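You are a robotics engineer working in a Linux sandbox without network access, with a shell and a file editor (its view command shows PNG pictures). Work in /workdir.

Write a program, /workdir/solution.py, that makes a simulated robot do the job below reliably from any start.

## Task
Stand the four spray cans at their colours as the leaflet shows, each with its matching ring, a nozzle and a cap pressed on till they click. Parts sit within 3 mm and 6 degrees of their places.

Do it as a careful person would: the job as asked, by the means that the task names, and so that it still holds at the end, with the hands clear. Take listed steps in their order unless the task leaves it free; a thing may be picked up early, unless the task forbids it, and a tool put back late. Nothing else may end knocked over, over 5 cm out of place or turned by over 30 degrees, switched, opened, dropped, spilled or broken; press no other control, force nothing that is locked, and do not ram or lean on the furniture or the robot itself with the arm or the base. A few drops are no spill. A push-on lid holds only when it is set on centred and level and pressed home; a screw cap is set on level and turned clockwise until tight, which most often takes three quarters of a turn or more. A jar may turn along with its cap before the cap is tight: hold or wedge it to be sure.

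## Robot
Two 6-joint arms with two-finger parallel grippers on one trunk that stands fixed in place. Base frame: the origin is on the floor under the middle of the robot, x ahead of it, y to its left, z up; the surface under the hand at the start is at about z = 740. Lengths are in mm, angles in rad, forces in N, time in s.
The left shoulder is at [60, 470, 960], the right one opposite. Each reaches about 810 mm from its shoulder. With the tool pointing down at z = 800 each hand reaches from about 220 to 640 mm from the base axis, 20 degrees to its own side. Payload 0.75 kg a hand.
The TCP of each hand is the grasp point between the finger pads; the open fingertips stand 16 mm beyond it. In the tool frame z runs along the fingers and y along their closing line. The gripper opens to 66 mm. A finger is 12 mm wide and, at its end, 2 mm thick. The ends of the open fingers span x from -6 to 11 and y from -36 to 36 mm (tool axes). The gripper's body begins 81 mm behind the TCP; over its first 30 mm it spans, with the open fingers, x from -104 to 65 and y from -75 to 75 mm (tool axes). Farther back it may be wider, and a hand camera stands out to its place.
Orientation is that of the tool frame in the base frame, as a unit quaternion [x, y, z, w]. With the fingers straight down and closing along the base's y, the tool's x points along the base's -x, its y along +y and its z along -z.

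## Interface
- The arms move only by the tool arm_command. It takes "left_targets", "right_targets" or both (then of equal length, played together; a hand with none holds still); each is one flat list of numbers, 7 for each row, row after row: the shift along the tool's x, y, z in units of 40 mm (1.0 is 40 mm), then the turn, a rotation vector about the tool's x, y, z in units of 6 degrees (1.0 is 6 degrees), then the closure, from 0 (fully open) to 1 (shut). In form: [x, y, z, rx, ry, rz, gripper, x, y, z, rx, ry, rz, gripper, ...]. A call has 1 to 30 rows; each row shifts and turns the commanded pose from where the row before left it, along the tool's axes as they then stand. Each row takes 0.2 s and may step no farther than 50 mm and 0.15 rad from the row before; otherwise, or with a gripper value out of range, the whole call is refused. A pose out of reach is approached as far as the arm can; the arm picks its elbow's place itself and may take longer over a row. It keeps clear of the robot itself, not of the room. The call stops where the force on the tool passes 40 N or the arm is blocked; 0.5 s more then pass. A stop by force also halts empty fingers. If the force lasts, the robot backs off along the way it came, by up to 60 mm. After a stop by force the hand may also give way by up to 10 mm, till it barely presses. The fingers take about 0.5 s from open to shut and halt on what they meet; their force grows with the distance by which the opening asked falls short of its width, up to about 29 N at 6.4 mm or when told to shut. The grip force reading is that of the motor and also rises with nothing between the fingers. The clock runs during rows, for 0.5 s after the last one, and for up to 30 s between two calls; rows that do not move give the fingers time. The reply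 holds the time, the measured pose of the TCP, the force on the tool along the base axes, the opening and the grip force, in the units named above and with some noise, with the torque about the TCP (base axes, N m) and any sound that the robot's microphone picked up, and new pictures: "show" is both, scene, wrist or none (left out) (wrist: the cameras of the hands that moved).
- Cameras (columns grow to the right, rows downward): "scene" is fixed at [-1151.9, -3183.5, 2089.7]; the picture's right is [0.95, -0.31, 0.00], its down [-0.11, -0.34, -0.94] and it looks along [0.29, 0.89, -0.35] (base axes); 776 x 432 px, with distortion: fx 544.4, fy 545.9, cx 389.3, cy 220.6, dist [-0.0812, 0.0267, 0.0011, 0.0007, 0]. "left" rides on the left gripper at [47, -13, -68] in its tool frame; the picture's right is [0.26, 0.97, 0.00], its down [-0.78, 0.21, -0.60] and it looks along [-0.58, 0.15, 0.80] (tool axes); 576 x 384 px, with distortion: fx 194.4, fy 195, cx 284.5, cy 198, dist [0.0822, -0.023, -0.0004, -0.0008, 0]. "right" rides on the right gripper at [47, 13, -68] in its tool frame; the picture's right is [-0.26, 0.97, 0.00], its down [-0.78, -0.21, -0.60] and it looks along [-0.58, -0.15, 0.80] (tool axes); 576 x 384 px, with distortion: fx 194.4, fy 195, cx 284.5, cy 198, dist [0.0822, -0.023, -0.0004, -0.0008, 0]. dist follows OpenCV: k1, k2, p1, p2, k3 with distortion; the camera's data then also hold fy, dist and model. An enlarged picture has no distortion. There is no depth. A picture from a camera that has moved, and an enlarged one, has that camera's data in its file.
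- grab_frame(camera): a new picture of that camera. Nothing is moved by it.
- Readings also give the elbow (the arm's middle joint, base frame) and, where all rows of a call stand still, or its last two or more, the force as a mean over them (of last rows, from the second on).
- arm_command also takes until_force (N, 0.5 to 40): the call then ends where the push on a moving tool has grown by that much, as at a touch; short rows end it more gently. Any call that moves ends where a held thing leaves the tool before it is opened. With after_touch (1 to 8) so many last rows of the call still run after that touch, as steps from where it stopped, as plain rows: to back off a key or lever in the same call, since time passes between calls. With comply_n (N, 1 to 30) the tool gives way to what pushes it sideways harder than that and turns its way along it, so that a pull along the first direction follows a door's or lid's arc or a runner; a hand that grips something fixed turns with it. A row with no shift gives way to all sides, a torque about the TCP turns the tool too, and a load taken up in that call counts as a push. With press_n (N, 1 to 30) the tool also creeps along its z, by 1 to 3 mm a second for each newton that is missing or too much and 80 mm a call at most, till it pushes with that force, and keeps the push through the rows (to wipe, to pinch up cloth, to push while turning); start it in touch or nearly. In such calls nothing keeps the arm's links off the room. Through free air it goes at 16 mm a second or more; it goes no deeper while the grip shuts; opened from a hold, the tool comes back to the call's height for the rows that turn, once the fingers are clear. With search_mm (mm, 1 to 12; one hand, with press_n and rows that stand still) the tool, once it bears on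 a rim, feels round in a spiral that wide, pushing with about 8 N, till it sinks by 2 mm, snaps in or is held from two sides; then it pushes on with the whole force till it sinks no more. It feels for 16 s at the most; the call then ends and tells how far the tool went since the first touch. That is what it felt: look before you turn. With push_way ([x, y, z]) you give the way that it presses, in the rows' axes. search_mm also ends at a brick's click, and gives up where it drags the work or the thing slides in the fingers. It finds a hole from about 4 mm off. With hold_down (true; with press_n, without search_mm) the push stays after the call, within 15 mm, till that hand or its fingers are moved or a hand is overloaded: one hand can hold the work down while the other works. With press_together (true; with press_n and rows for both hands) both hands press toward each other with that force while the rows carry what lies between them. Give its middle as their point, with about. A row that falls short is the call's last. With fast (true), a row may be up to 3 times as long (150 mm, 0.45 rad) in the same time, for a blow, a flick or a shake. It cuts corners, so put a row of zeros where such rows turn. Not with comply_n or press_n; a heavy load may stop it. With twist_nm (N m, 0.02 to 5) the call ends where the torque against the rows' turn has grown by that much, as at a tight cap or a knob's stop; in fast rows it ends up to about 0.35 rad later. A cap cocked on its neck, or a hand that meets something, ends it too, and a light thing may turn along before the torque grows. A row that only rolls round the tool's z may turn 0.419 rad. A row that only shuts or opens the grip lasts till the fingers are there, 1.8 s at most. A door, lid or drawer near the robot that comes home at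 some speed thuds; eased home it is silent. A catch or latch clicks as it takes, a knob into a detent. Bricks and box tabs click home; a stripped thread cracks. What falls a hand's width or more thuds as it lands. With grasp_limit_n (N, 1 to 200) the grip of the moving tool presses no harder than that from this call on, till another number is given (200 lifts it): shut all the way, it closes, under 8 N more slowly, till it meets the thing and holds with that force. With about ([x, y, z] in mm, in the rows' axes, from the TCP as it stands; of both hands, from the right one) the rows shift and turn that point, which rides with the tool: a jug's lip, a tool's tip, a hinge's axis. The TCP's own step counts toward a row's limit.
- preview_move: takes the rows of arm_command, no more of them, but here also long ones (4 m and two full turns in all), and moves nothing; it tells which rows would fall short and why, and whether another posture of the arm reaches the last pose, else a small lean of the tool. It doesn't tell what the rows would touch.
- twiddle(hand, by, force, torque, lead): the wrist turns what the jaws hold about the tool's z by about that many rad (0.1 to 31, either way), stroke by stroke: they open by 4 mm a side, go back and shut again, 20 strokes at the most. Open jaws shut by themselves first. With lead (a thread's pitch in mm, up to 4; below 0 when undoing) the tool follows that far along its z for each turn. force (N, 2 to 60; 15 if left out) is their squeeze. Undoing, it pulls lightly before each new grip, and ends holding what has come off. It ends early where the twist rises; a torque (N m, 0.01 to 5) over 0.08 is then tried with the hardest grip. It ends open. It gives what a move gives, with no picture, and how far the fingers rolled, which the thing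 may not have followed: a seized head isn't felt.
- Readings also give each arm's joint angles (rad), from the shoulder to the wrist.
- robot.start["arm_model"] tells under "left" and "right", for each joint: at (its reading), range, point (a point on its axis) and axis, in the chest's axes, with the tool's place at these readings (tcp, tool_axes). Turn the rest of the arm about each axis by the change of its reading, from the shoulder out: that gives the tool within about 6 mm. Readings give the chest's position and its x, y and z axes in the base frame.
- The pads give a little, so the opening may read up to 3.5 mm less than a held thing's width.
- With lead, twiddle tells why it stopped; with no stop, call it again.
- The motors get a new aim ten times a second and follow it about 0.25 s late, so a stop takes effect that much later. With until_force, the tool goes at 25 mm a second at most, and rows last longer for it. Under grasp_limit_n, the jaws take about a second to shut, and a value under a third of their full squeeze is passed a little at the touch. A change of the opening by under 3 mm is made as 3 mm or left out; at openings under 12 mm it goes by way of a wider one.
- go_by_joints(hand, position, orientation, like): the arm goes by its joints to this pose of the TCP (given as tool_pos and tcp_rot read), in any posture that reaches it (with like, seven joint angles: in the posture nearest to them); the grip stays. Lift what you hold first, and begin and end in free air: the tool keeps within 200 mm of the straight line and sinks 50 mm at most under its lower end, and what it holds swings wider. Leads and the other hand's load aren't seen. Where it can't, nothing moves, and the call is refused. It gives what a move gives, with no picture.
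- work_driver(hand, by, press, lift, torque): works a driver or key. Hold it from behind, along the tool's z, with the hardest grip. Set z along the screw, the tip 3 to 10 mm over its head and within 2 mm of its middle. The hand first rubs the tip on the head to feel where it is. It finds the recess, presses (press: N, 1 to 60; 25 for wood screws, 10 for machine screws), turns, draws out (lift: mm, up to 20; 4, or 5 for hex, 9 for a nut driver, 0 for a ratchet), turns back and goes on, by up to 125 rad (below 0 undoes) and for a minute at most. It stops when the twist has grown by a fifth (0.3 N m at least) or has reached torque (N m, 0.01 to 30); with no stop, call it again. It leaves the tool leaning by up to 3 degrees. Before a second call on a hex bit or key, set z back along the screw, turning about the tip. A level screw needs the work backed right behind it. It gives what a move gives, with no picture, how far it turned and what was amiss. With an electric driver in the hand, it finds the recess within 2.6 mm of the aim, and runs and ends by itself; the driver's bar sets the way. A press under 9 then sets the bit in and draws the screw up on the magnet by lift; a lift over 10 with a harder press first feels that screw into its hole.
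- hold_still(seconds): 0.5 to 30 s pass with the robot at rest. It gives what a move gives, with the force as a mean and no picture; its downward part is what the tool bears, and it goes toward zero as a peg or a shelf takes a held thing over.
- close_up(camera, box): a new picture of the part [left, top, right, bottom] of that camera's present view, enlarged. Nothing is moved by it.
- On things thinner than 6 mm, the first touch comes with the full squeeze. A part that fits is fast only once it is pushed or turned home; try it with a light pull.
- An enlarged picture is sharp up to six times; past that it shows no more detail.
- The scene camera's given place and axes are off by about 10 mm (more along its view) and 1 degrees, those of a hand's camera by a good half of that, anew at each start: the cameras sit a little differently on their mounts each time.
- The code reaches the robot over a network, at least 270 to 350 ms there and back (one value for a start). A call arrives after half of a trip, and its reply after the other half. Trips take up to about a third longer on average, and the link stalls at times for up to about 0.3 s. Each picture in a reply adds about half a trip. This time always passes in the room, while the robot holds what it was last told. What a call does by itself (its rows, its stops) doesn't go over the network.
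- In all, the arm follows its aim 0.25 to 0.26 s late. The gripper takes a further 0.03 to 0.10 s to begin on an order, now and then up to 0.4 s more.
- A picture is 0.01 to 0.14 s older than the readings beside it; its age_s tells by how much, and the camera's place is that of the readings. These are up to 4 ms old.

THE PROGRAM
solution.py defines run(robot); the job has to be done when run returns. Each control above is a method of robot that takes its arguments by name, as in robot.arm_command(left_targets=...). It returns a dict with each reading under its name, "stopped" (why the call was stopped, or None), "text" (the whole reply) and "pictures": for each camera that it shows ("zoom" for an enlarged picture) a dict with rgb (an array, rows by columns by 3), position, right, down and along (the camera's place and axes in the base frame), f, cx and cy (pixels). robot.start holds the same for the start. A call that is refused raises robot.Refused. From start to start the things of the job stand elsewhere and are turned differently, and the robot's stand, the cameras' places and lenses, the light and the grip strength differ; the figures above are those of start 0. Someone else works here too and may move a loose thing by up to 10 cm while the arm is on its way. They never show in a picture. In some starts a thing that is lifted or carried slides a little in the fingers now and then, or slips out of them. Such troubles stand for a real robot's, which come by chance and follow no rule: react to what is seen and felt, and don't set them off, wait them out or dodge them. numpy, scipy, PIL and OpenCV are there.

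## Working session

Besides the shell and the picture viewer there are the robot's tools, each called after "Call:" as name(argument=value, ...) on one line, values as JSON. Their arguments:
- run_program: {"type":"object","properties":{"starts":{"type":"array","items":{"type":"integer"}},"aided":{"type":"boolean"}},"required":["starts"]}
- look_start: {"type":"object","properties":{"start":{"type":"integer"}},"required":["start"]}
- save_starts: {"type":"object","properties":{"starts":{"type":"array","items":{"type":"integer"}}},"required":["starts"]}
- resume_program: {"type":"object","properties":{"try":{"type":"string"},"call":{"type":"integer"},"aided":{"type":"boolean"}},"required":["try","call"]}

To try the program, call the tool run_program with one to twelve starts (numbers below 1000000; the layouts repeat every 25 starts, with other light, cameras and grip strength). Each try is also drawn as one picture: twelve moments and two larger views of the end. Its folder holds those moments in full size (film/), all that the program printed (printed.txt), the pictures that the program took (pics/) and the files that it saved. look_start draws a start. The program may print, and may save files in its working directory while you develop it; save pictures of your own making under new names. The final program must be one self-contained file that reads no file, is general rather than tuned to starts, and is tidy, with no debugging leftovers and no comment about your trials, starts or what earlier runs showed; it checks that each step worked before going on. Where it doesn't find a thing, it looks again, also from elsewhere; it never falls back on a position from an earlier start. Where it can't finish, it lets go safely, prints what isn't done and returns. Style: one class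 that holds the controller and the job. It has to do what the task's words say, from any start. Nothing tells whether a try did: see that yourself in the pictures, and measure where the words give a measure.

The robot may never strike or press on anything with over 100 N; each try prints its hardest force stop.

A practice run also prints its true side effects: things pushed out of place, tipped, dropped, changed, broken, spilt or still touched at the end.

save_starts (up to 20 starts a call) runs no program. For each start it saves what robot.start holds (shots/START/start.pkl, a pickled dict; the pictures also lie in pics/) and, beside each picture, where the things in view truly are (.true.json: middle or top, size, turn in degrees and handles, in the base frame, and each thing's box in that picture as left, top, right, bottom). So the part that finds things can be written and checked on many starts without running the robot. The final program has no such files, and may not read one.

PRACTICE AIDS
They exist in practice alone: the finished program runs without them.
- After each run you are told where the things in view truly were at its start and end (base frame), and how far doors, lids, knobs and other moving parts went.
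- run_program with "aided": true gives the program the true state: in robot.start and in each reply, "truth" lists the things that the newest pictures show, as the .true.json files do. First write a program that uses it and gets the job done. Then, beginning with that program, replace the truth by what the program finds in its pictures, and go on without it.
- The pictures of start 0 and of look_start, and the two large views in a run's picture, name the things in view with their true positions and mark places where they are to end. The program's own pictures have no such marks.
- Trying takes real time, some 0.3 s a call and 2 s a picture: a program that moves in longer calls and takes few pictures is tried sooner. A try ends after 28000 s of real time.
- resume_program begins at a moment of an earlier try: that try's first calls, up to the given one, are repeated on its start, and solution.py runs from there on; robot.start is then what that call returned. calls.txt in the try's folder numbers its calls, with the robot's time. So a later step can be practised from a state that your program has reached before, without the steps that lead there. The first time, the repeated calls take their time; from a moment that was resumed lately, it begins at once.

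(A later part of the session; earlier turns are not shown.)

```bash
cd /workdir; cat mk.sh; wc -l src/*; cat src/a_*.py src/stations.py src/b_*.py
```

```text
#!/bin/bash
cd /workdir; cat src/a_*.py src/stations.py src/b_*.py src/[c-y]_*.py dev/harness.py "$@" > solution.py; python3 -m py_compile solution.py
   30 src/a_head.py
   60 src/a_shapes.py
   28 src/b_geo.py
  123 src/b_pics.py
  302 src/c_arm.py
   67 src/d_fit.py
  163 src/e_find.py
  162 src/f_plan.py
  236 src/g_handle.py
  106 src/h_job.py
    7 src/stations.py
 1284 total
"""Stand four spray cans in their stand and press a ring, a nozzle and a cap on each."""
from contextlib import suppress
from types import SimpleNamespace

import cv2
import numpy as np
from scipy.spatial import ConvexHull
from scipy.spatial.transform import Rotation

HANDS = ("left", "right")
SIDE = {"left": 1, "right": -1}
UP = np.array([0.0, 0.0, 1.0])

# Arm (mm, rad). Joints: waist, shoulder, elbow, forearm roll, wrist pitch, wrist roll.
UPPER_ARM = np.array([59.55, 0.0, 300.0])
FOREARM, WRIST_TO_TCP = 300.0, 199.7
FRICTION = np.radians([0.2, 1.05, 0.5, 0.2, 0.33, 0.3])
CREEP_TIME = np.array([1.0, 30.0, 5.0, 1.5, 1.5, 1.0])
SAG = np.array([0.0, 0.32, 0.18, 1.5, 0.7, 0.0]) * 1e-2
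CALIBRATION_SPREAD = np.r_[np.radians([1, 0.6, 0.8, 2, 2, 2]), 6, 6, 8, np.radians([0.6] * 3)]

JOINT_LOW, JOINT_HIGH = np.array([-2.0, -1.6, 0.1, -2.5, -1.6, -2.8]), np.array([2.0, 1.12, 2.9, 2.5, 2.05, 2.8])
ROBOT_FRONT, ROBOT_TOP = 190.0, 800.0
PARKING = np.array([290.0, 480.0, 1040.0])

# One finger in the tool frame, y counted from its inner face: a roomy outline, and the faces of a close one.
FINGER = np.array([[0, 0, 16.5], [11, 0, 16.5], [0, 2.5, 16.5], [11, 2.5, 16.5], [25, -1, -48],
                   [25, 26, -45], [-27, -1, -52], [-27, 24, -52], [24, 27, -64], [-27, -1, -75]], float)
FINGER_FACES = ConvexHull([[0, 0, 15.5], [10, 0, 15.5], [0, 2, 15.5], [10, 2, 15.5], [22, 3, -45], [22, 25, -45],
                           [-17, 3, -45], [-17, 24, -45], [24, 27, -64], [-24, 3, -75]]).equations

# Turned shapes, from their underside up: solid bands (inner radius, outer radius, bottom, top)
# and the circles (radius, height) that show as edges.
BANDS = {
    "can": [(0, 25.8, 0, 106.3), (0, 20, 106.3, 111), (0, 16.2, 116.2, 124.2), (0, 15, 111, 125), (0, 2, 125, 131)],
    "ring": [(19, 25.9, 0, 8), (16.6, 23.4, 8, 9.6), (16.6, 20.9, 9.6, 11.2)],
    "nozzle": [(0, 7.5, 0, 13.8), (0, 6.5, 13.8, 14.9)],
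    "cap": [(0, 18.6, 0, 28.4), (0, 17.1, 28.4, 30)],
    "socket": [(26.6, 31, 0, 20.6), (28.4, 30.5, 20.6, 22.4)],
}
CIRCLES = {
    "can": [(25.8, 0), (25.8, 24.6), (25.8, 67.6), (25.8, 101.8), (25.8, 106.3), (21.8, 106.3), (16, 116.2),
            (16.2, 124.2), (14.9, 125.1), (2, 130.6)],
    "ring": [(25.9, 0), (25.9, 8), (20.9, 11.2), (16.6, 11.2), (16.6, 5.5)],
    "nozzle": [(7.5, 0), (7.5, 13.8), (6.5, 14.9)],
    "cap": [(18.6, 0), (18.6, 28.4), (17.1, 30)],
    "socket": [(26.6, 20.6), (31, 22)],
}
RADIUS = {kind: bands[0][1] for kind, bands in BANDS.items()}
HEIGHT = {kind: bands[-1][3] for kind, bands in BANDS.items()}
COLOURS = ("red", "yellow", "green", "blue")
WOOD = np.array([205.0, 180.0, 135.0])
TABLE_TOP, BOARD_THICKNESS, PLATE_TOP = 740.0, 8.0, 18.0
SOCKET_PITCH, TAG_TO_SOCKET, CAN_BAND_HEIGHT = 80.0, 44.0, 46.0

# The map of the table seen from above: its cell size and the x and y of its cells.
CELL = 2.0
MAP = np.dstack(np.meshgrid(np.arange(190, 790, CELL), np.arange(-660, 700, CELL), indexing="ij"))

# How well a part has to match the viewing stations' pictures, and how it may have come to rest other than upright:
# its tilt, how far that may be off (rad) and how much higher than the ground it may be (mm).
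CONVINCING = {"can": 0.27, "ring": 0.32, "nozzle": 0.34, "cap": 0.34}
LYING, PROPPED, PERCHED = (np.pi / 2, 0.0, 0), (1.45, 0.4, 18), (0.2, 0.25, 18)
TIPPED = {"can": (LYING, PROPPED, PERCHED), "ring": (), "nozzle": (LYING,), "cap": (LYING,)}

# How each kind of part is handled, in the leaflet's order (mm, N):
#   holds        points of the pads (tool frame) that may go on the part's axis, each with its height over the
#                part's underside; the first is the usual one
#   rise, slack  how far over a grasp the hand looks at the part, and how much it may miss the grasp's height
#   seat         how high the part's underside ends above that of the socket or can that takes it
#   overlap, aim how far above the seat the two first meet, and how well they have to be in line there
#   click        how far above the seat the part rests before it is pressed, and forces, the pushes then tried
HANDLING = {
    "can": SimpleNamespace(holds=[((4, 0, 0), 80), ((5, 0, 8), 80), ((5, 0, 8), 60), ((5, 0, 8), 42), ((5, 0, 8), 97)],
                           rise=78, slack=3.0, seat=0.0, overlap=22.5, aim=1.2),
    "ring": SimpleNamespace(holds=[((7, 0, 12.5), 7.7)], rise=26, slack=1.0, seat=105.8, overlap=19.5, aim=1.2,
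                            click=2.5, forces=(12, 20, 27, 32, 37, 42)),
    "nozzle": SimpleNamespace(holds=[((7, 0, 12.5), 9), ((7, 0, 13), 11.5)], rise=26, slack=1.3, seat=125.5,
                              overlap=5.5, aim=0.7, click=4.0, forces=(8, 12, 16, 20, 25, 30)),
    "cap": SimpleNamespace(holds=[((5, 0, 7), 20), ((6, 0, 11), 24)], rise=36, slack=2.5, seat=117.0, overlap=23.5,
                           aim=1.2, click=3.0, forces=(12, 18, 24, 30, 36, 42)),
}
CAN_MASS = 0.2
OUTLET, OUTLET_HALF_WIDTH = np.array([7.9, 0.0, 10.3]), 19

# The fingers' lean from a part's axis and their heading round it (degrees); flat leans serve lying parts only.
LEANS, FLAT_LEANS = (5, 15, 25, 32, 38, 44, 50, 56, 62, 70), (80, 90, 105, 120, 132)
HEADINGS = tuple(range(0, 360, 10))
# One picture tells distance least well, so a part that does not go in is tried this much nearer or farther.
AIM_OFFSETS = (0.3, 1.9, -1.3, 3.5, -2.9, 0.3)

# Viewing stations of the left hand (mirrored for the right): x, y, z, heading, lean, roll.
STATIONS = [(330, 500, 1010, 0, -12, 15), (470, 520, 990, -10, -20, 0), (400, 420, 1010, -20, 5, 45),
            (500, 330, 1000, -20, -15, -10), (300, 330, 970, -70, 25, -75), (400, 250, 1000, -30, 0, -30),
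            (500, 200, 990, 0, 35, 20), (430, 130, 980, -35, -5, 5), (470, 50, 960, -65, 45, -20),
            (330, 60, 980, -20, 5, -20), (270, 160, 1020, 25, 25, 45), (240, 330, 990, -40, 10, 30)]
SURVEY_SHIFTS = ((0, 0, 0), (85, -30, 10), (-30, 110, 20))


def rot_y(angle):
    c, s = np.cos(angle), np.sin(angle)
    return np.array([[c, 0, s], [0, 1, 0], [-s, 0, c]])


def rot_z(angle):
    c, s = np.cos(angle), np.sin(angle)
    return np.array([[c, -s, 0], [s, c, 0], [0, 0, 1]])


def turn(vector):
    return Rotation.from_rotvec(vector).as_matrix()


def turn_between(a, b):
    """Rotation vector, in the base frame, that takes orientation a to b."""
    return Rotation.from_matrix(b @ a.T).as_rotvec()


def unit(v):
    return v / np.maximum(np.linalg.norm(v, axis=-1, keepdims=True), 1e-9)


def tool_axes(heading, lean, roll=0.0):
    """Tool orientation with the fingers leaning from straight down toward a heading (degrees)."""
    return rot_z(np.radians(heading)) @ rot_y(np.radians(180 - lean)) @ rot_z(np.radians(roll))
def edge_field(rgb):
    """Edges as vectors at twice their angle, about 1 long whatever the contrast."""
    soft = cv2.GaussianBlur(np.sqrt(rgb.astype(np.float32)), (0, 0), 0.8)
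    gx, gy = cv2.Sobel(soft, -1, 1, 0), cv2.Sobel(soft, -1, 0, 1)
    add = np.ones((1, 3), np.float32)
    along, across = cv2.transform(gx * gx - gy * gy, add), cv2.transform(2 * gx * gy, add)
    strength = np.sqrt(cv2.magnitude(along, across)) + 1e-3
    level = 2 * strength * (cv2.GaussianBlur(strength, (0, 0), 3) + max(np.median(strength[::4, ::4]), 0.3))
    return np.dstack([along / level, across / level])


def sample(image, pixels):
    flat = np.asarray(pixels, np.float32).reshape(-1, pixels.shape[-2], 2)
    return cv2.remap(image, flat, None, cv2.INTER_LINEAR).reshape(pixels.shape[:-1] + image.shape[2:])


def hidden_by(thing, points, eye):
    """Which points the thing hides from the eye."""
    start = (points - thing.base) @ thing.axes
    way = (eye - thing.base) @ thing.axes - start
    nearest = -(start[:, :2] * way[:, :2]).sum(1) / ((way[:, :2] ** 2).sum(1) + 1e-9)
    hidden = np.zeros(len(points), bool)
    for inner, outer, bottom, top in BANDS[thing.kind]:
        ends = (np.array([[bottom + 0.2], [top - 0.2]]) - start[:, 2]) / (way[:, 2] + 1e-9)
        first, last = np.clip(np.sort(ends, axis=0), 0, 1)
        radii = [np.linalg.norm(start[:, :2] + t[:, None] * way[:, :2], axis=1)
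                 for t in (np.clip(nearest, first, last), first, last)]
        hidden |= (last > first) & (radii[0] < outer - 0.3) & (np.maximum(radii[1], radii[2]) > inner + 0.3)
    return hidden


def outline(thing, eye, step=2.0):
    """Points on the edges that the thing shows to the eye, and the directions of these edges."""
    points, tangents = [], []
    for radius, height in CIRCLES[thing.kind]:
        angle = np.linspace(0, 2 * np.pi, int(np.clip(2 * np.pi * radius / step, 10, 64)), endpoint=False)
        points.append(np.c_[radius * np.cos(angle), radius * np.sin(angle), np.full(len(angle), height)])
        tangents.append(np.c_[-np.sin(angle), np.cos(angle), 0 * angle])
    x, y, _ = (eye - thing.base) @ thing.axes
    for _, radius, bottom, top in BANDS[thing.kind]:
        if 5 < top - bottom and radius < np.hypot(x, y) and any(abs(radius - r) < 0.01 for r, _ in CIRCLES[thing.kind]):
            height = np.linspace(bottom, top, int(np.clip((top - bottom) / step * 1.5, 4, 30)) + 2)[1:-1]
            for side in (1, -1):
                angle = np.arctan2(y, x) + side * np.arccos(radius / np.hypot(x, y))
                points.append(radius * np.array([np.cos(angle), np.sin(angle), 0]) + np.outer(height, UP))
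                tangents.append(np.tile(UP, (len(height), 1)))
    points, tangents = thing.base + np.vstack(points) @ thing.axes.T, np.vstack(tangents) @ thing.axes.T
    shown = ~hidden_by(thing, points, eye)
    return points[shown], tangents[shown]


def make_thing(kind, base, axes=np.eye(3), colour=None):
    return SimpleNamespace(kind=kind, base=np.array(base, float), axes=axes, colour=colour, done=False)


def middle(thing):
    return thing.base + thing.axes[:, 2] * HEIGHT[thing.kind] / 2


def freedoms(shifts=(), turns=()):
    """The ways a thing may lie off its expected pose, as rows of a shift (mm) and a turn (rad)."""
    return np.array([np.r_[s, 0, 0, 0] for s in shifts] + [np.r_[0, 0, 0, t] for t in turns], float)


def ramp(value, low, high):
    return np.clip((value - low) / (high - low), 0, 1)


def tints(rgb, wood):
    """How much each pixel has of each colour that matters, from 0 to 1, judged against the board's wood."""
    r, g, b = np.moveaxis(rgb * (WOOD / wood), -1, 0)
    top = np.maximum(np.maximum(r, g), b)
    scale = np.maximum(top, 70)
    return {"red": ramp((r - np.maximum(g, b)) / scale, 0.25, 0.42),
            "yellow": ramp((np.minimum(r, g) - b) / scale, 0.36, 0.48),
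            "green": ramp((g - np.maximum(r, b)) / scale, 0.1, 0.25),
            "blue": ramp((b - np.maximum(r, g)) / scale, 0.14, 0.26),
            "white": ramp(b, 155, 195), "dark": ramp(top, 95, 70),
            "wood": ramp((r - b) / scale, 0.12, 0.2)}


def spots(mask, patch, surround, count):
    """The places on the map where the mask best fills one range of radii and leaves another empty."""
    radius = np.hypot(*np.mgrid[-30:31, -30:31]) * CELL
    inside, outside = ((low <= radius) & (radius <= high) for low, high in (patch, surround))
    match = cv2.filter2D(mask.astype(np.float32), -1, inside / inside.sum() - outside / outside.sum())
    found = []
    while len(found) < count and match.max() > 0.2:
        found.append(MAP[np.unravel_index(match.argmax(), match.shape)])
        match[np.linalg.norm(MAP - found[-1], axis=2) < 1.5 * patch[1] + 5] = 0
    return found


def blobs(mask):
    """The map points of each connected patch of the mask, largest first."""
    _, labels, stats, _ = cv2.connectedComponentsWithStats((mask > 0.5).astype(np.uint8))
    order = np.argsort(-stats[1:, cv2.CC_STAT_AREA])[:12] + 1
    return [MAP[labels == label] for label in order]


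def make_slab(centre, heading, size):
    return SimpleNamespace(centre=np.array(centre, float), axes=rot_z(heading), half=np.array(size) / 2)


def slab_distance(slab, points):
    beyond = np.abs((points - slab.centre) @ slab.axes) - slab.half
    return np.linalg.norm(np.maximum(beyond, 0), axis=-1) + np.minimum(beyond.max(-1), 0)


def thing_distance(thing, points):
    local = (points - thing.base) @ thing.axes
    radius, height = np.hypot(local[..., 0], local[..., 1]), local[..., 2]
    return np.min([np.hypot(np.maximum(radius - outer, 0), np.maximum(np.abs(height - top / 2) - top / 2, 0))
                   for _, outer, _, top in BANDS[thing.kind][::2]], axis=0)


def hull_points(kind):
    """Points round a part, in its own frame."""
    angle = np.linspace(0, 2 * np.pi, 12, endpoint=False)
    return np.vstack([np.c_[outer * np.cos(angle), outer * np.sin(angle), np.full(12, z)]
                      for _, outer, bottom, top in BANDS[kind] for z in (bottom, top)])
```

```bash
cd /workdir; cat src/c_*.py src/d_*.py
```

```text
class SprayCanJob:
    """Two-arm controller and the assembly job."""

    def __init__(self, robot):
        self.robot = robot
        self.state = dict(robot.start)
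        chest = np.array(self.state["chest position"]).round()
        self.shoulder = {h: chest + self.state["arm_model"][h]["point"][1] for h in HANDS}
        self.errors = {h: np.zeros(12) for h in HANDS}
        self.mount = {}
        self.aim = {h: self.read_pose(h) for h in HANDS}
        self.closure = {h: 0.0 for h in HANDS}
        self.held = {h: None for h in HANDS}
        self.hand_shapes = {(h, kind): self.hand_points(h, self.opening(kind)) for h in HANDS for kind in HANDLING}
        self.clicks, self.given_up, self.parked, self.failed_grasps = 0, 0, set(), []
        self.things, self.sockets, self.slabs = [], {}, {}
        self.table = TABLE_TOP
        self.wood = self.to_tags = self.last_moved = None

    def note(self, *words, **more):
        pass

    # ------------------------------------------------------------------ kinematics

    def links(self, hand, q):
        """Elbow, wrist, TCP and tool axes at the joint angles q."""
        axes = rot_z(q[0]) @ rot_y(q[1])
        elbow = self.shoulder[hand] + axes @ UPPER_ARM
        axes = axes @ rot_y(q[2])
        wrist = elbow + axes[:, 2] * FOREARM
        axes = axes @ rot_z(q[3]) @ rot_y(q[4]) @ rot_z(q[5])
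        return elbow, wrist, wrist + axes[:, 2] * WRIST_TO_TCP, axes

    def forward(self, hand, q):
        return self.links(hand, q)[2:]

    def inverse(self, hand, position, axes, near=None):
        """Elbow-up joint angles for a pose, with the forearm rolled most like near, or else the wrist most at ease."""
        w = position - axes[:, 2] * WRIST_TO_TCP - self.shoulder[hand]
        upper, crank = np.linalg.norm(UPPER_ARM), np.arctan2(UPPER_ARM[0], UPPER_ARM[2])
        bend = np.arccos(np.clip((w @ w - upper ** 2 - FOREARM ** 2) / (2 * upper * FOREARM), -1, 1))
        waist = np.arctan2(w[1], w[0])
        pitch = np.arctan2(np.hypot(w[0], w[1]), w[2])
        pitch -= np.arctan2(FOREARM * np.sin(bend), upper + FOREARM * np.cos(bend))
        m = (rot_z(waist) @ rot_y(pitch + bend)).T @ axes
        postures = [np.array([waist, pitch - crank, bend + crank, np.arctan2(s * m[1, 2], s * m[0, 2]),
                              s * np.arccos(np.clip(m[2, 2], -1, 1)), np.arctan2(s * m[2, 1], -s * m[2, 0])])
                    for s in (1, -1)]
        return min(postures, key=self.strain if near is None else lambda q: -np.cos(q[3] - near[3]))

    @staticmethod
    def strain(q):
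        """How twisted the wrist is; very large beyond the joints' ranges."""
        return 0.3 * abs(q[3]) + 0.15 * q[5] ** 2 + 0.7 * (q[4] < 0) + 1e3 * ((q < JOINT_LOW) | (q > JOINT_HIGH)).sum()

    def reach(self, hand, position, axes):
        return np.linalg.norm(position - axes[:, 2] * WRIST_TO_TCP - self.shoulder[hand])

    def sag(self, hand, q, load):
        """How far each joint gives under the weight of the arm and a load (kg)."""
        elbow, wrist, tcp, axes = self.links(hand, q)
        shoulder, fore = self.shoulder[hand], unit(wrist - elbow)
        across = rot_z(q[0])[:, 1]
        masses = [(0.79, shoulder + 0.65 * (elbow - shoulder)), (0.73, elbow + 0.63 * (wrist - elbow)),
                  (0.7, wrist + axes @ [-12, 0, 85]), (load, tcp)]
        hinges = [(shoulder, across, 0), (elbow, across, 1), (wrist, fore, 2),
                  (wrist, unit(np.cross(fore, axes[:, 2])), 2)]
        torque = [sum(m * 0.00981 * np.cross(UP, c - p) @ axis for m, c in masses[first:])
                  for p, axis, first in hinges]
        return SAG * np.r_[0, torque, 0]

    def read_pose(self, hand):
        return (np.array(self.state[hand + "_tool_pos"], float),
                Rotation.from_quat(self.state[hand + "_tcp_rot"]).as_matrix())

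    def read_joints(self, hand):
        s = -SIDE[hand]
        return np.delete(self.state[hand + "_joint angles"], 2) * [s, 1, 1, s, 1, s]

    def corrected(self, hand, q, position, axes, offsets):
        """The true pose of the tool where the motors read the joint angles q and the given pose."""
        (read_at, read_axes), (true_at, true_axes) = self.forward(hand, q), self.forward(hand, q + offsets)
        return position + true_at - read_at, true_axes @ read_axes.T @ axes

    def pose(self, hand):
        return self.corrected(hand, self.read_joints(hand), *self.read_pose(hand), self.errors[hand][:6])

    def joints(self, hand):
        return self.inverse(hand, *self.pose(hand), near=self.read_joints(hand))

    def width(self, hand):
        return self.state[hand + "_width"]

    # ------------------------------------------------------------------ motion

    def call(self, name, **arguments):
        reply = getattr(self.robot, name)(**arguments)
        self.state.update(reply)
        self.clicks += any(word in line for line in reply["text"].splitlines() if line.startswith("heard")
                           for word in ("snap", "click"))
        return reply

    def motor_pose(self, hand, q, push=0.0):
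        """The pose to command so that the arm rests at the true joint angles q, pushing down with so many newtons."""
        load = CAN_MASS if self.held[hand] and self.held[hand].kind == "can" else 0.0
        return self.forward(hand, q - self.errors[hand][:6] - self.sag(hand, q, load - push / 9.81))

    def send(self, hand, poses):
        """Command a series of motor poses, one row or more for each; False if it was stopped."""
        rows = []
        for position, axes in poses:
            here, facing = self.aim[hand]
            shift, spin = position - here, facing.T @ turn_between(facing, axes)
            count = int(max(np.linalg.norm(shift) / 48, np.linalg.norm(spin) / 0.145)) + 1
            for i in range(count):
                step = (facing @ turn(spin * i / count)).T @ shift / count
                rows.append(np.r_[step / 40, spin / count / np.radians(6), self.closure[hand]])
            self.aim[hand] = position, axes
        for first in range(0, len(rows), 30):
            targets = {hand + "_targets": np.ravel(rows[first:first + 30]).tolist()}
            if self.call("arm_command", **targets)["stopped"]:
                return self.halted(hand)
        return True

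    def go_by_joints(self, hand, q):
        position, axes = self.motor_pose(hand, q)
        s = -SIDE[hand]
        reply = self.call("go_by_joints", hand=hand, position=position.tolist(),
                          orientation=Rotation.from_matrix(axes).as_quat().tolist(),
                          like=np.insert(q * [s, 1, 1, s, 1, s], 2, 0.0).tolist())
        self.aim[hand] = position, axes
        return not reply["stopped"]

    def halted(self, hand):
        """A stop changes the commanded pose: set it anew to where the arm rests. Always False."""
        self.aim[hand] = self.motor_pose(hand, self.joints(hand))
        with suppress(self.robot.Refused):
            self.go_by_joints(hand, self.joints(hand))
        return False

    def swing(self, hand, q):
        """Go to the true joint angles q with all joints turning evenly; False if it was stopped."""
        start = self.joints(hand)
        if start[4] * q[4] > 0:
            with suppress(self.robot.Refused):
                return self.go_by_joints(hand, q) or self.halted(hand)
        self.note("ROWS swing", start, q)
        return self.follow(hand, np.linspace(start, q, int(np.abs(q - start).max() / 0.08) + 2)[1:])

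    def follow(self, hand, path):
        """Run through true joint angles, a row for each, leading each joint by its friction."""
        aims, last = [], self.joints(hand)
        for q in path:
            speed = (q - last) / (0.2 * (1 + 3 * (len(path) == 1)))
            aims.append(q + np.clip(speed * (CREEP_TIME - 0.2), -FRICTION, FRICTION))
            last = q
        aims += [aims[-1]] * 3 + [last]
        return self.send(hand, [self.motor_pose(hand, q) for q in aims])

    def line(self, hand, position, axes, pace=10.0):
        """Go to a pose along a straight line."""
        here, facing = self.pose(hand)
        spin = turn_between(facing, axes)
        count = int(max(np.linalg.norm(position - here), 200 * np.linalg.norm(spin)) / pace) + 1
        path = [self.joints(hand)]
        for t in np.arange(1, count + 1) / count:
            path.append(self.inverse(hand, here + t * (position - here), turn(t * spin) @ facing, path[-1]))
        return self.follow(hand, path[1:])

    def settle(self, hand, position, axes, across=1.0, up=1.5, tries=8):
        """Go to a pose and correct till the readings are that near to it; False if it stays well off."""
        trim = np.zeros(3)
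        for _ in range(tries):
            if not self.line(hand, position + trim, axes):
                return False
            miss = position - self.pose(hand)[0]
            if np.hypot(*miss[:2]) < across and abs(miss[2]) < up:
                break
            trim = np.clip(trim + 0.3 * miss, -4, 4)
        return np.linalg.norm(miss) < across + up + 2

    def grip(self, hand, closure, rows=4):
        self.closure[hand] = closure
        return self.send(hand, [self.aim[hand]] * rows)

    # ------------------------------------------------------------------ pictures

    def make_view(self, hand, picture):
        """An undistorted picture together with the joint readings at which it was taken."""
        axes = Rotation.from_matrix(np.c_[picture["right"], picture["down"], picture["along"]]).as_matrix()
        if hand not in self.mount:
            position, tool = self.read_pose(hand)
            self.mount[hand] = tool.T @ (picture["position"] - position), tool.T @ axes
        tool = axes @ self.mount[hand][1].T
        read = self.read_joints(hand), picture["position"] - tool @ self.mount[hand][0], tool
        rgb, f, centre = np.asarray(picture["rgb"]), picture["f"], (picture["cx"], picture["cy"])
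        seen = np.ones(rgb.shape[:2], np.uint8)
        if "dist" in picture:
            lens = np.array([[f, 0, centre[0]], [0, picture["fy"], centre[1]], [0, 0, 1]])
            ideal = np.array([[f, 0, centre[0]], [0, f, centre[1]], [0, 0, 1]])
            maps = cv2.initUndistortRectifyMap(lens, np.array(picture["dist"], float), None, ideal,
                                               rgb.shape[1::-1], cv2.CV_32FC1)
            rgb, seen = cv2.remap(rgb, *maps, cv2.INTER_CUBIC), cv2.remap(seen, *maps, cv2.INTER_NEAREST)
        view = SimpleNamespace(hand=hand, read=read, rgb=rgb, f=f, centre=np.array(centre),
                               inside=cv2.erode(seen, np.ones((7, 7), np.uint8), borderValue=0),
                               width=self.width(hand) + 3 * bool(self.held[hand]))
        self.place_view(view)
        return view

    def camera_pose(self, view, errors):
        position, tool = self.corrected(view.hand, *view.read, errors[:6])
        offset, axes = self.mount[view.hand]
        return position + tool @ (offset + errors[6:9]), tool @ turn(errors[9:]) @ axes

    def place_view(self, view):
        """Work out the view's true pose and which of its pixels the fingers leave free."""
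        errors = self.errors[view.hand]
        view.origin, view.axes = self.camera_pose(view, errors)
        view.tcp, view.tool = self.corrected(view.hand, *view.read, errors[:6])
        view.free = view.inside.copy()
        for side in (1, -1):
            finger = (FINGER + [0, view.width / 2, 0]) * [1, side, 1]
            outline = self.project(view, view.tcp + finger @ view.tool.T)
            cv2.fillConvexPoly(view.free, cv2.convexHull(outline.astype(np.int32)), 0)
        view.free = cv2.erode(view.free, np.ones((5, 5), np.uint8))

    @staticmethod
    def project(view, points):
        local = (points - view.origin) @ view.axes
        return view.centre + view.f * local[..., :2] / np.maximum(local[..., 2:], 2.0)

    def look(self, hand):
        return self.make_view(hand, self.call("grab_frame", camera=hand)["pictures"][hand])

    def look_closely(self, hand, points):
        """An enlarged picture that just holds the given points."""
        lens = self.robot.start["pictures"][hand]
        size = np.array(lens["rgb"].shape[1::-1])
        here = SimpleNamespace(hand=hand, read=(self.read_joints(hand), *self.read_pose(hand)))
        origin, axes = self.camera_pose(here, self.errors[hand])
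        local = (np.asarray(points) - origin) @ axes
        ray = local[:, :2] / np.maximum(local[:, 2:], 2.0)
        spread = np.minimum((ray ** 2).sum(1, keepdims=True), 2.5)
        pixels = ray * (1 + lens["dist"][0] * spread + lens["dist"][1] * spread ** 2) * lens["f"]
        pixels = np.clip(pixels + [lens["cx"], lens["cy"]], 0, size)
        half = size / 2 * np.clip((np.ptp(pixels, axis=0) / size).max(), 1 / 6, 1.0)
        middle = np.clip((pixels.min(0) + pixels.max(0)) / 2, half, size - half)
        box = np.r_[middle - half, middle + half].round().astype(int).tolist()
        return self.make_view(hand, self.call("close_up", camera=hand, box=box)["pictures"]["zoom"])

    # ------------------------------------------------------------------ calibration

    @staticmethod
    def match_views(views):
        """Pairs of rays that show the same feature, with the numbers of their two views."""
        sift = cv2.SIFT_create(1500, contrastThreshold=0.02, enable_precise_upscale=True)
        found = []
        for view in views:
            keys, looks = sift.detectAndCompute(cv2.cvtColor(view.rgb, cv2.COLOR_RGB2GRAY), view.free)
            rays = (np.array([key.pt for key in keys]) - view.centre) / view.f
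            found.append((np.c_[rays, np.ones(len(rays))], np.sqrt(looks / looks.sum(1, keepdims=True))))
        pairs = []
        for i, (rays_i, looks_i) in enumerate(found):
            for j, (rays_j, looks_j) in enumerate(found[:i]):
                alike = looks_i @ looks_j.T
                rows, best = np.arange(len(alike)), alike.argmax(1)
                top = alike[rows, best]
                good = (alike.max(0)[best] <= top) & (np.linalg.norm(rays_i - rays_j[best], axis=1) > 0.02)
                alike[rows, best] = 0
                good &= 1 - top < 0.5 * (1 - alike.max(1))
                pairs.append(np.c_[np.tile([i, j], (good.sum(), 1)), rays_i[good], rays_j[best[good]]])
        pairs = np.vstack(pairs)
        return pairs[:, 0].astype(int), pairs[:, 1].astype(int), pairs[:, 2:5], pairs[:, 5:]

    def calibrate(self, views):
        """Fit joint offsets and camera mounts so that matching rays meet; the share that do is returned."""
        first, second, rays_a, rays_b = self.match_views(views)

        def misses(x):
            errors = dict(zip(HANDS, x.reshape(2, 12) * CALIBRATION_SPREAD))
            origin, axes = map(np.array, zip(*[self.camera_pose(v, errors[v.hand]) for v in views]))
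            a = np.einsum("nij,nj->ni", axes[first], rays_a)
            b = np.einsum("nij,nj->ni", axes[second], rays_b)
            base = origin[first] - origin[second]
            plane_a, plane_b = np.cross(base, a), np.cross(base, b)
            slope = np.c_[np.einsum("nji,nj->ni", axes[second], plane_a)[:, :2],
                          np.einsum("nji,nj->ni", axes[first], plane_b)[:, :2]]
            return views[0].f * (plane_a * b).sum(1) / np.linalg.norm(slope, axis=1)

        x = np.zeros(24)
        for scale in (24, 16, 8, 4, 2, 1, 0.5, 0.5, 0.5, 0.4, 0.4, 0.4):
            miss = misses(x)
            slopes = np.array([(misses(x + 1e-3 * step) - miss) * 1e3 for step in np.eye(24)])
            weight = 1 / (1 + (miss / scale) ** 2) ** 2 / max(scale, 0.8) ** 2
            x -= np.linalg.solve(slopes * weight @ slopes.T + np.eye(24), slopes @ (weight * miss) + x)
        self.errors = dict(zip(HANDS, x.reshape(2, 12) * CALIBRATION_SPREAD))
        for view in views:
            self.place_view(view)
        return np.mean(np.abs(misses(x)) < 0.7)


    # ------------------------------------------------------------------ fitting shapes to pictures

    @staticmethod
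    def behind_fingers(view, points):
        hidden = np.zeros(len(points), bool)
        for side in (1, -1):
            local = ((np.vstack([view.origin, points]) - view.tcp) @ view.tool) * [1, side, 1] - [0, view.width / 2, 0]
            outside = local @ FINGER_FACES[:, :3].T + FINGER_FACES[:, 3] - 0.3
            slope = outside[1:] - outside[0]
            crossing = -outside[0] / np.where(slope == 0, 1e-9, slope)
            hidden |= np.where(slope < 0, crossing, 0).max(1) < np.where(slope < 0, 1, crossing).min(1)
        return hidden

    def visible_edges(self, things, view, others):
        """Edge points of the things that the view can show, with their doubled angles in the picture."""
        points, tangents = map(np.vstack, zip(*[outline(thing, view.origin) for thing in things]))
        pixels = self.project(view, points)
        shown = (sample(view.inside, pixels) > 0) & ((points - view.origin) @ view.axes[:, 2] > 20)
        shown &= ~self.behind_fingers(view, points)
        for other in others:
            if shown.any():
                shown[shown] = ~hidden_by(other, points[shown], view.origin)
        dx, dy = unit(self.project(view, points + 0.1 * tangents) - pixels)[shown].T
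        return points[shown], np.c_[dy * dy - dx * dx, -2 * dx * dy].astype(np.float32)

    def fit(self, things, views, ways, others=(), tries=2500, pivot=None, coarse=False):
        """Move the things as one body, within the given ways, till their edges match the views best.

        Returns how well they then match: near 0 by chance, 0.3 and more where the things are there."""
        random = np.random.default_rng(0)
        pivot = np.mean([middle(thing) for thing in things], axis=0) if pivot is None else pivot
        poses = [(thing.base - pivot, thing.axes) for thing in things]
        for view in views:
            if not hasattr(view, "edges"):
                view.edges = edge_field(view.rgb) * view.inside[..., None]
        guesses = random.uniform(-1, 1, (tries, len(ways)))
        guesses[0] = 0
        shift, spin, match = np.zeros(3), np.eye(3), np.zeros(1)
        for blur in (3.0, 1.8) * coarse + (1.0, 0.6, 0.3, 0.15, 0.0):
            layers = []
            for view in views:
                points, angles = self.visible_edges(things, view, others)
                if len(points) >= 8:
                    size = blur * view.f / np.linalg.norm(pivot - view.origin)
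                    field = cv2.GaussianBlur(view.edges, (0, 0), size) if size > 0.4 else view.edges
                    layers.append((view, (points - pivot - shift) @ spin, angles, field))
            if not layers:
                return 0.0
            for _ in range(3):
                moves = guesses @ ways
                spins, match = turn(moves[:, 3:]), 0
                for view, points, angles, field in layers:
                    local = points.astype(np.float32) @ (spins.transpose(0, 2, 1) @ view.axes).astype(np.float32)
                    local += ((pivot + moves[:, :3] - view.origin) @ view.axes)[:, None]
                    pixels = local[..., :2] * (view.f / np.maximum(local[..., 2:], 2)) + view.centre.astype(np.float32)
                    match = match + sample(field, pixels).reshape(len(moves), -1) @ angles.ravel()
                match = match / sum(len(layer[1]) for layer in layers)
                order = np.argsort(-match + 0.03 * match.max() * (guesses ** 2).sum(1))
                shift, spin, match = moves[order[0], :3], spins[order[0]], match[order]
                best = guesses[order[:24]]
                a, b, c = best[random.integers(0, len(best), (3, 160))]
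                jitter = random.normal(size=a.shape) * random.uniform(size=(len(a), 1)) * (0.02 + 0.15 * min(blur, 1))
                guesses = np.vstack([best, np.clip(a + (b - c) * random.uniform(size=(len(a), 1)) + jitter, -1.3, 1.3)])
            for thing, (offset, axes) in zip(things, poses):
                thing.base, thing.axes = pivot + shift + spin @ offset, spin @ axes
        return float(match[0])
```

```bash
cd /workdir; cat src/e_*.py
```

```text
    # ------------------------------------------------------------------ finding things

    def top_view(self, views):
        """The colours of the table from above, just over the board, as most views see them."""
        points = np.dstack([MAP, np.full(MAP.shape[:2], TABLE_TOP + 14)])
        layers = []
        for view in views:
            pixels = self.project(view, points)
            usable = (sample(view.free, pixels) > 0) & (np.linalg.norm(points - view.origin, axis=2) < 520)
            layers.append(np.where(usable[..., None], sample(view.rgb, pixels), np.float32(np.inf)))
        layers = np.sort(layers, axis=0)
        count = np.isfinite(layers[..., :1]).sum(0)
        rgb = (np.take_along_axis(layers, np.maximum(count - 1, 0)[None] // 2, 0)
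               + np.take_along_axis(layers, np.minimum(count // 2, len(views) - 1)[None], 0))[0] / 2
        seen = count[..., 0] >= 2
        rgb[~seen] = 0
        if self.wood is None:
            central = rgb[seen & (np.abs(MAP - [440, 0]) < [120, 300]).all(2)]
            self.wood = np.median(central[central[:, 0] > np.median(central[:, 0])], axis=0)
        return {name: mask * seen for name, mask in tints(rgb, self.wood).items()}

    def nearest_views(self, views, point, count=7):
        showing = [v for v in views if sample(v.free, self.project(v, point[None]))[0]]
        return sorted(showing, key=lambda v: np.linalg.norm(v.origin - point))[:count]

    def level_at(self, point):
        """The height of the table, the board or the stand's plate at a place."""
        under = [slab for slab in (self.slabs[name] for name in ("table", "board", "plate"))
                 if slab_distance(slab, np.r_[point[:2], slab.centre[2]]) <= 0]
        return max(slab.centre[2] + slab.half[2] for slab in under)

    def stand_guesses(self, masks):
        """Where the sockets may be, each time with the way to their tags: where they were, or beside the tags."""
        guesses = [({c: socket.base for c, socket in self.sockets.items()}, self.to_tags)] if self.sockets else []
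        tags = {}
        for colour in COLOURS:
            shapes = [(np.abs(np.sqrt(12 * np.linalg.eigvalsh(np.cov(b.T))) - [20, 66]).sum(), b.mean(0))
                      for b in blobs(masks[colour]) if len(b) > 100]
            if not shapes:
                return guesses
            tags[colour] = np.r_[min(shapes, key=lambda shape: shape[0])[1], self.table + PLATE_TOP]
        centre = np.mean(list(tags.values()), axis=0)
        along = np.linalg.svd(list(tags.values()) - centre)[2][0]
        order = sorted(COLOURS, key=lambda colour: tags[colour] @ along)
        for to_tags in (np.cross(UP, along), np.cross(along, UP)):
            first = centre - TAG_TO_SOCKET * to_tags - 1.5 * SOCKET_PITCH * along
            guesses.append(({colour: first + i * SOCKET_PITCH * along for i, colour in enumerate(order)}, to_tags))
        return guesses

    def find_stand(self, masks, views):
        """Fit the row of sockets with what stands in them; False if it is not seen."""
        options = []
        for bases, to_tags in self.stand_guesses(masks):
            sockets = [make_thing("socket", base, colour=colour) for colour, base in bases.items()]
            body = sockets + [make_thing(thing.kind, socket.base + HANDLING[thing.kind].seat * UP)
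                              for socket in sockets for thing in self.stack(socket.colour)]
            showing = self.nearest_views(views, np.mean(list(bases.values()), axis=0), 10)
            options.append((self.fit(body, showing, freedoms(np.diag([7, 7, 7]), [UP * 0.04]), body), sockets, to_tags))
        match, sockets, to_tags = max(options, key=lambda option: option[0], default=(0, None, None))
        self.note("stand", [round(o[0], 2) for o in options])
        if match < 0.2:
            return False
        self.sockets = {socket.colour: socket for socket in sockets}
        for socket in sockets:
            socket.axes = np.eye(3)
            for thing in self.stack(socket.colour):
                thing.base = socket.base + HANDLING[thing.kind].seat * UP
        across = unit(np.cross(UP, sockets[-1].base - sockets[0].base))
        self.to_tags = across * np.sign(across @ to_tags)
        centre = np.mean([socket.base for socket in sockets], axis=0) + 12 * self.to_tags - 10 * UP
        self.slabs["plate"] = make_slab(centre, np.arctan2(across[1], across[0]), [96, 330, 20])
        return True

    def find_furniture(self, masks):
        """Find the board under the stand, and with it the table and the room that the leaflet takes up."""
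        self.table = self.sockets[COLOURS[0]].base[2] - PLATE_TOP
        corners = cv2.boxPoints(cv2.minAreaRect(blobs(masks["wood"])[0].astype(np.float32)))
        sides = np.diff(corners[:3], axis=0)
        self.slabs["board"] = make_slab(np.r_[corners.mean(0), self.table], np.arctan2(*sides[0, ::-1]),
                                        np.r_[np.linalg.norm(sides, axis=1), 2 * BOARD_THICKNESS])
        self.slabs["table"] = make_slab([500, 0, self.table - 100], 0, [2000, 2000, 200])
        self.slabs["leaflet"] = make_slab([corners[:, 0].max() + 130, corners[:, 1].mean(), 870], 0, [200, 500, 270])
        self.slabs["robot"] = make_slab([ROBOT_FRONT - 200, 0, ROBOT_TOP - 200], 0, [400, 2000, 400])

    def leaning_fits(self, thing, views, spread, others=()):
        """Fits of a part that may lean on an edge, each with its match less a handicap."""
        options = []
        for tilt in ((0.2, 0, 0), (-0.2, 0, 0), (0, 0.2, 0), (0, -0.2, 0)):
            axes = turn(tilt) @ thing.axes
            seen = make_thing(thing.kind, middle(thing) - axes[:, 2] * HEIGHT[thing.kind] / 2, axes)
            ways = freedoms(np.diag([spread, spread, 7]), np.diag([0.25, 0.25, 0])[:2])
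            options.append((self.fit([seen], views, ways, others, tries=4000) - 0.08, seen))
        return options

    def tipped_fits(self, kind, place, views, spread, tilt, sway, lift):
        """Fits of a part tipped by about so many radians, toward all sides, each with its match less a handicap."""
        can = kind == "can"
        back = CAN_BAND_HEIGHT if can else HEIGHT[kind] / 2
        pivot = np.r_[place, self.level_at(place) + RADIUS[kind] * np.sin(tilt) + back * np.cos(tilt) + 0.6 * lift]
        options = []
        for heading in np.radians(np.arange(0, 360, 30)):
            axes = rot_z(heading) @ rot_y(tilt)
            thing = make_thing(kind, pivot - back * axes[:, 2], axes)
            ways = freedoms(np.diag([spread, spread, 4 + lift]), [UP * 0.3, sway * axes[:, 1]])
            options.append((self.fit([thing], views, ways, tries=3000 + 200 * lift, pivot=pivot, coarse=can) - 0.03, thing))
        return options

    def recognise(self, kind, place, views):
        """The best fit of a part of that kind, standing or tipped, at a place on the map, and its match."""
        def best(options):
            apart = [(match, thing) for match, thing in options
                     if all(thing_distance(other, middle(thing)) > 4 for other in self.things)]
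            return max(apart, key=lambda option: option[0], default=(0.0, None))

        base, can = np.r_[place, self.level_at(place)], kind == "can"
        views = self.nearest_views(views, base + 10 * UP)
        spread, thing = 24 if can else 4 + RADIUS[kind] / 3, make_thing(kind, base)
        options = [(self.fit([thing], views, freedoms(np.diag([spread, spread, 4])), coarse=can), thing)]
        if not can:
            options += self.leaning_fits(make_thing(kind, base), views, spread)
        for pose in TIPPED[kind]:
            if best(options)[0] < CONVINCING[kind] + 0.03:
                options += self.tipped_fits(kind, place, views, spread, *pose)
        return best(options)

    def find_parts(self, kind, colour, count, masks, views, doubt):
        """Add up to so many loose parts of a kind to the known things; the stand's plate is searched last."""
        mask = masks[colour or {"nozzle": "white", "cap": "dark"}[kind]].copy()
        cells = np.dstack([MAP, np.full(MAP.shape[:2], self.table + 12)])
        mask[slab_distance(self.slabs["leaflet"], cells) < 0] = 0
        for thing in self.things:
            mask[thing_distance(thing, cells) < 3] = 0
        patch, surround = {"can": ((0, 18), (45, 55)), "ring": ((18, 25), (0, 12)), "nozzle": ((0, 6), (14, 20)),
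                           "cap": ((0, 16), (32, 40))}[kind]
        plate = slab_distance(self.slabs["plate"], cells) < 3
        for place in spots(mask * ~plate, patch, surround, count + 3) + spots(mask * plate, patch, surround, 3):
            match, thing = self.recognise(kind, place, views)
            self.note("found?", kind, colour, place, match, thing and thing.base, thing and thing.axes[:, 2])
            if match > CONVINCING[kind] - doubt:
                thing.colour = colour
                if kind == "nozzle":
                    self.read_outlet(thing, self.nearest_views(views, thing.base, 12))
                self.things.append(thing)
                count -= 1
                if count == 0:
                    break

    def missing(self):
        """Kind, colour and number of the parts whose places are not known."""
        wanted = [(kind, colour, 1) for kind in ("ring", "can") for colour in COLOURS]
        wanted += [("nozzle", None, 4), ("cap", None, 4)]
        counts = [(kind, colour, n - sum(t.kind == kind and t.colour == colour for t in self.things))
                  for kind, colour, n in wanted]
        return [entry for entry in counts if entry[2] > 0]

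    def find_missing(self, views, doubt=0.0):
        """Find the stand and then the parts whose places are not known."""
        masks = self.top_view(views)
        if self.find_stand(masks, views) and "board" not in self.slabs:
            self.find_furniture(masks)
        for kind, colour, count in self.missing() if self.sockets else ():
            self.find_parts(kind, colour, count, masks, views, doubt)
```

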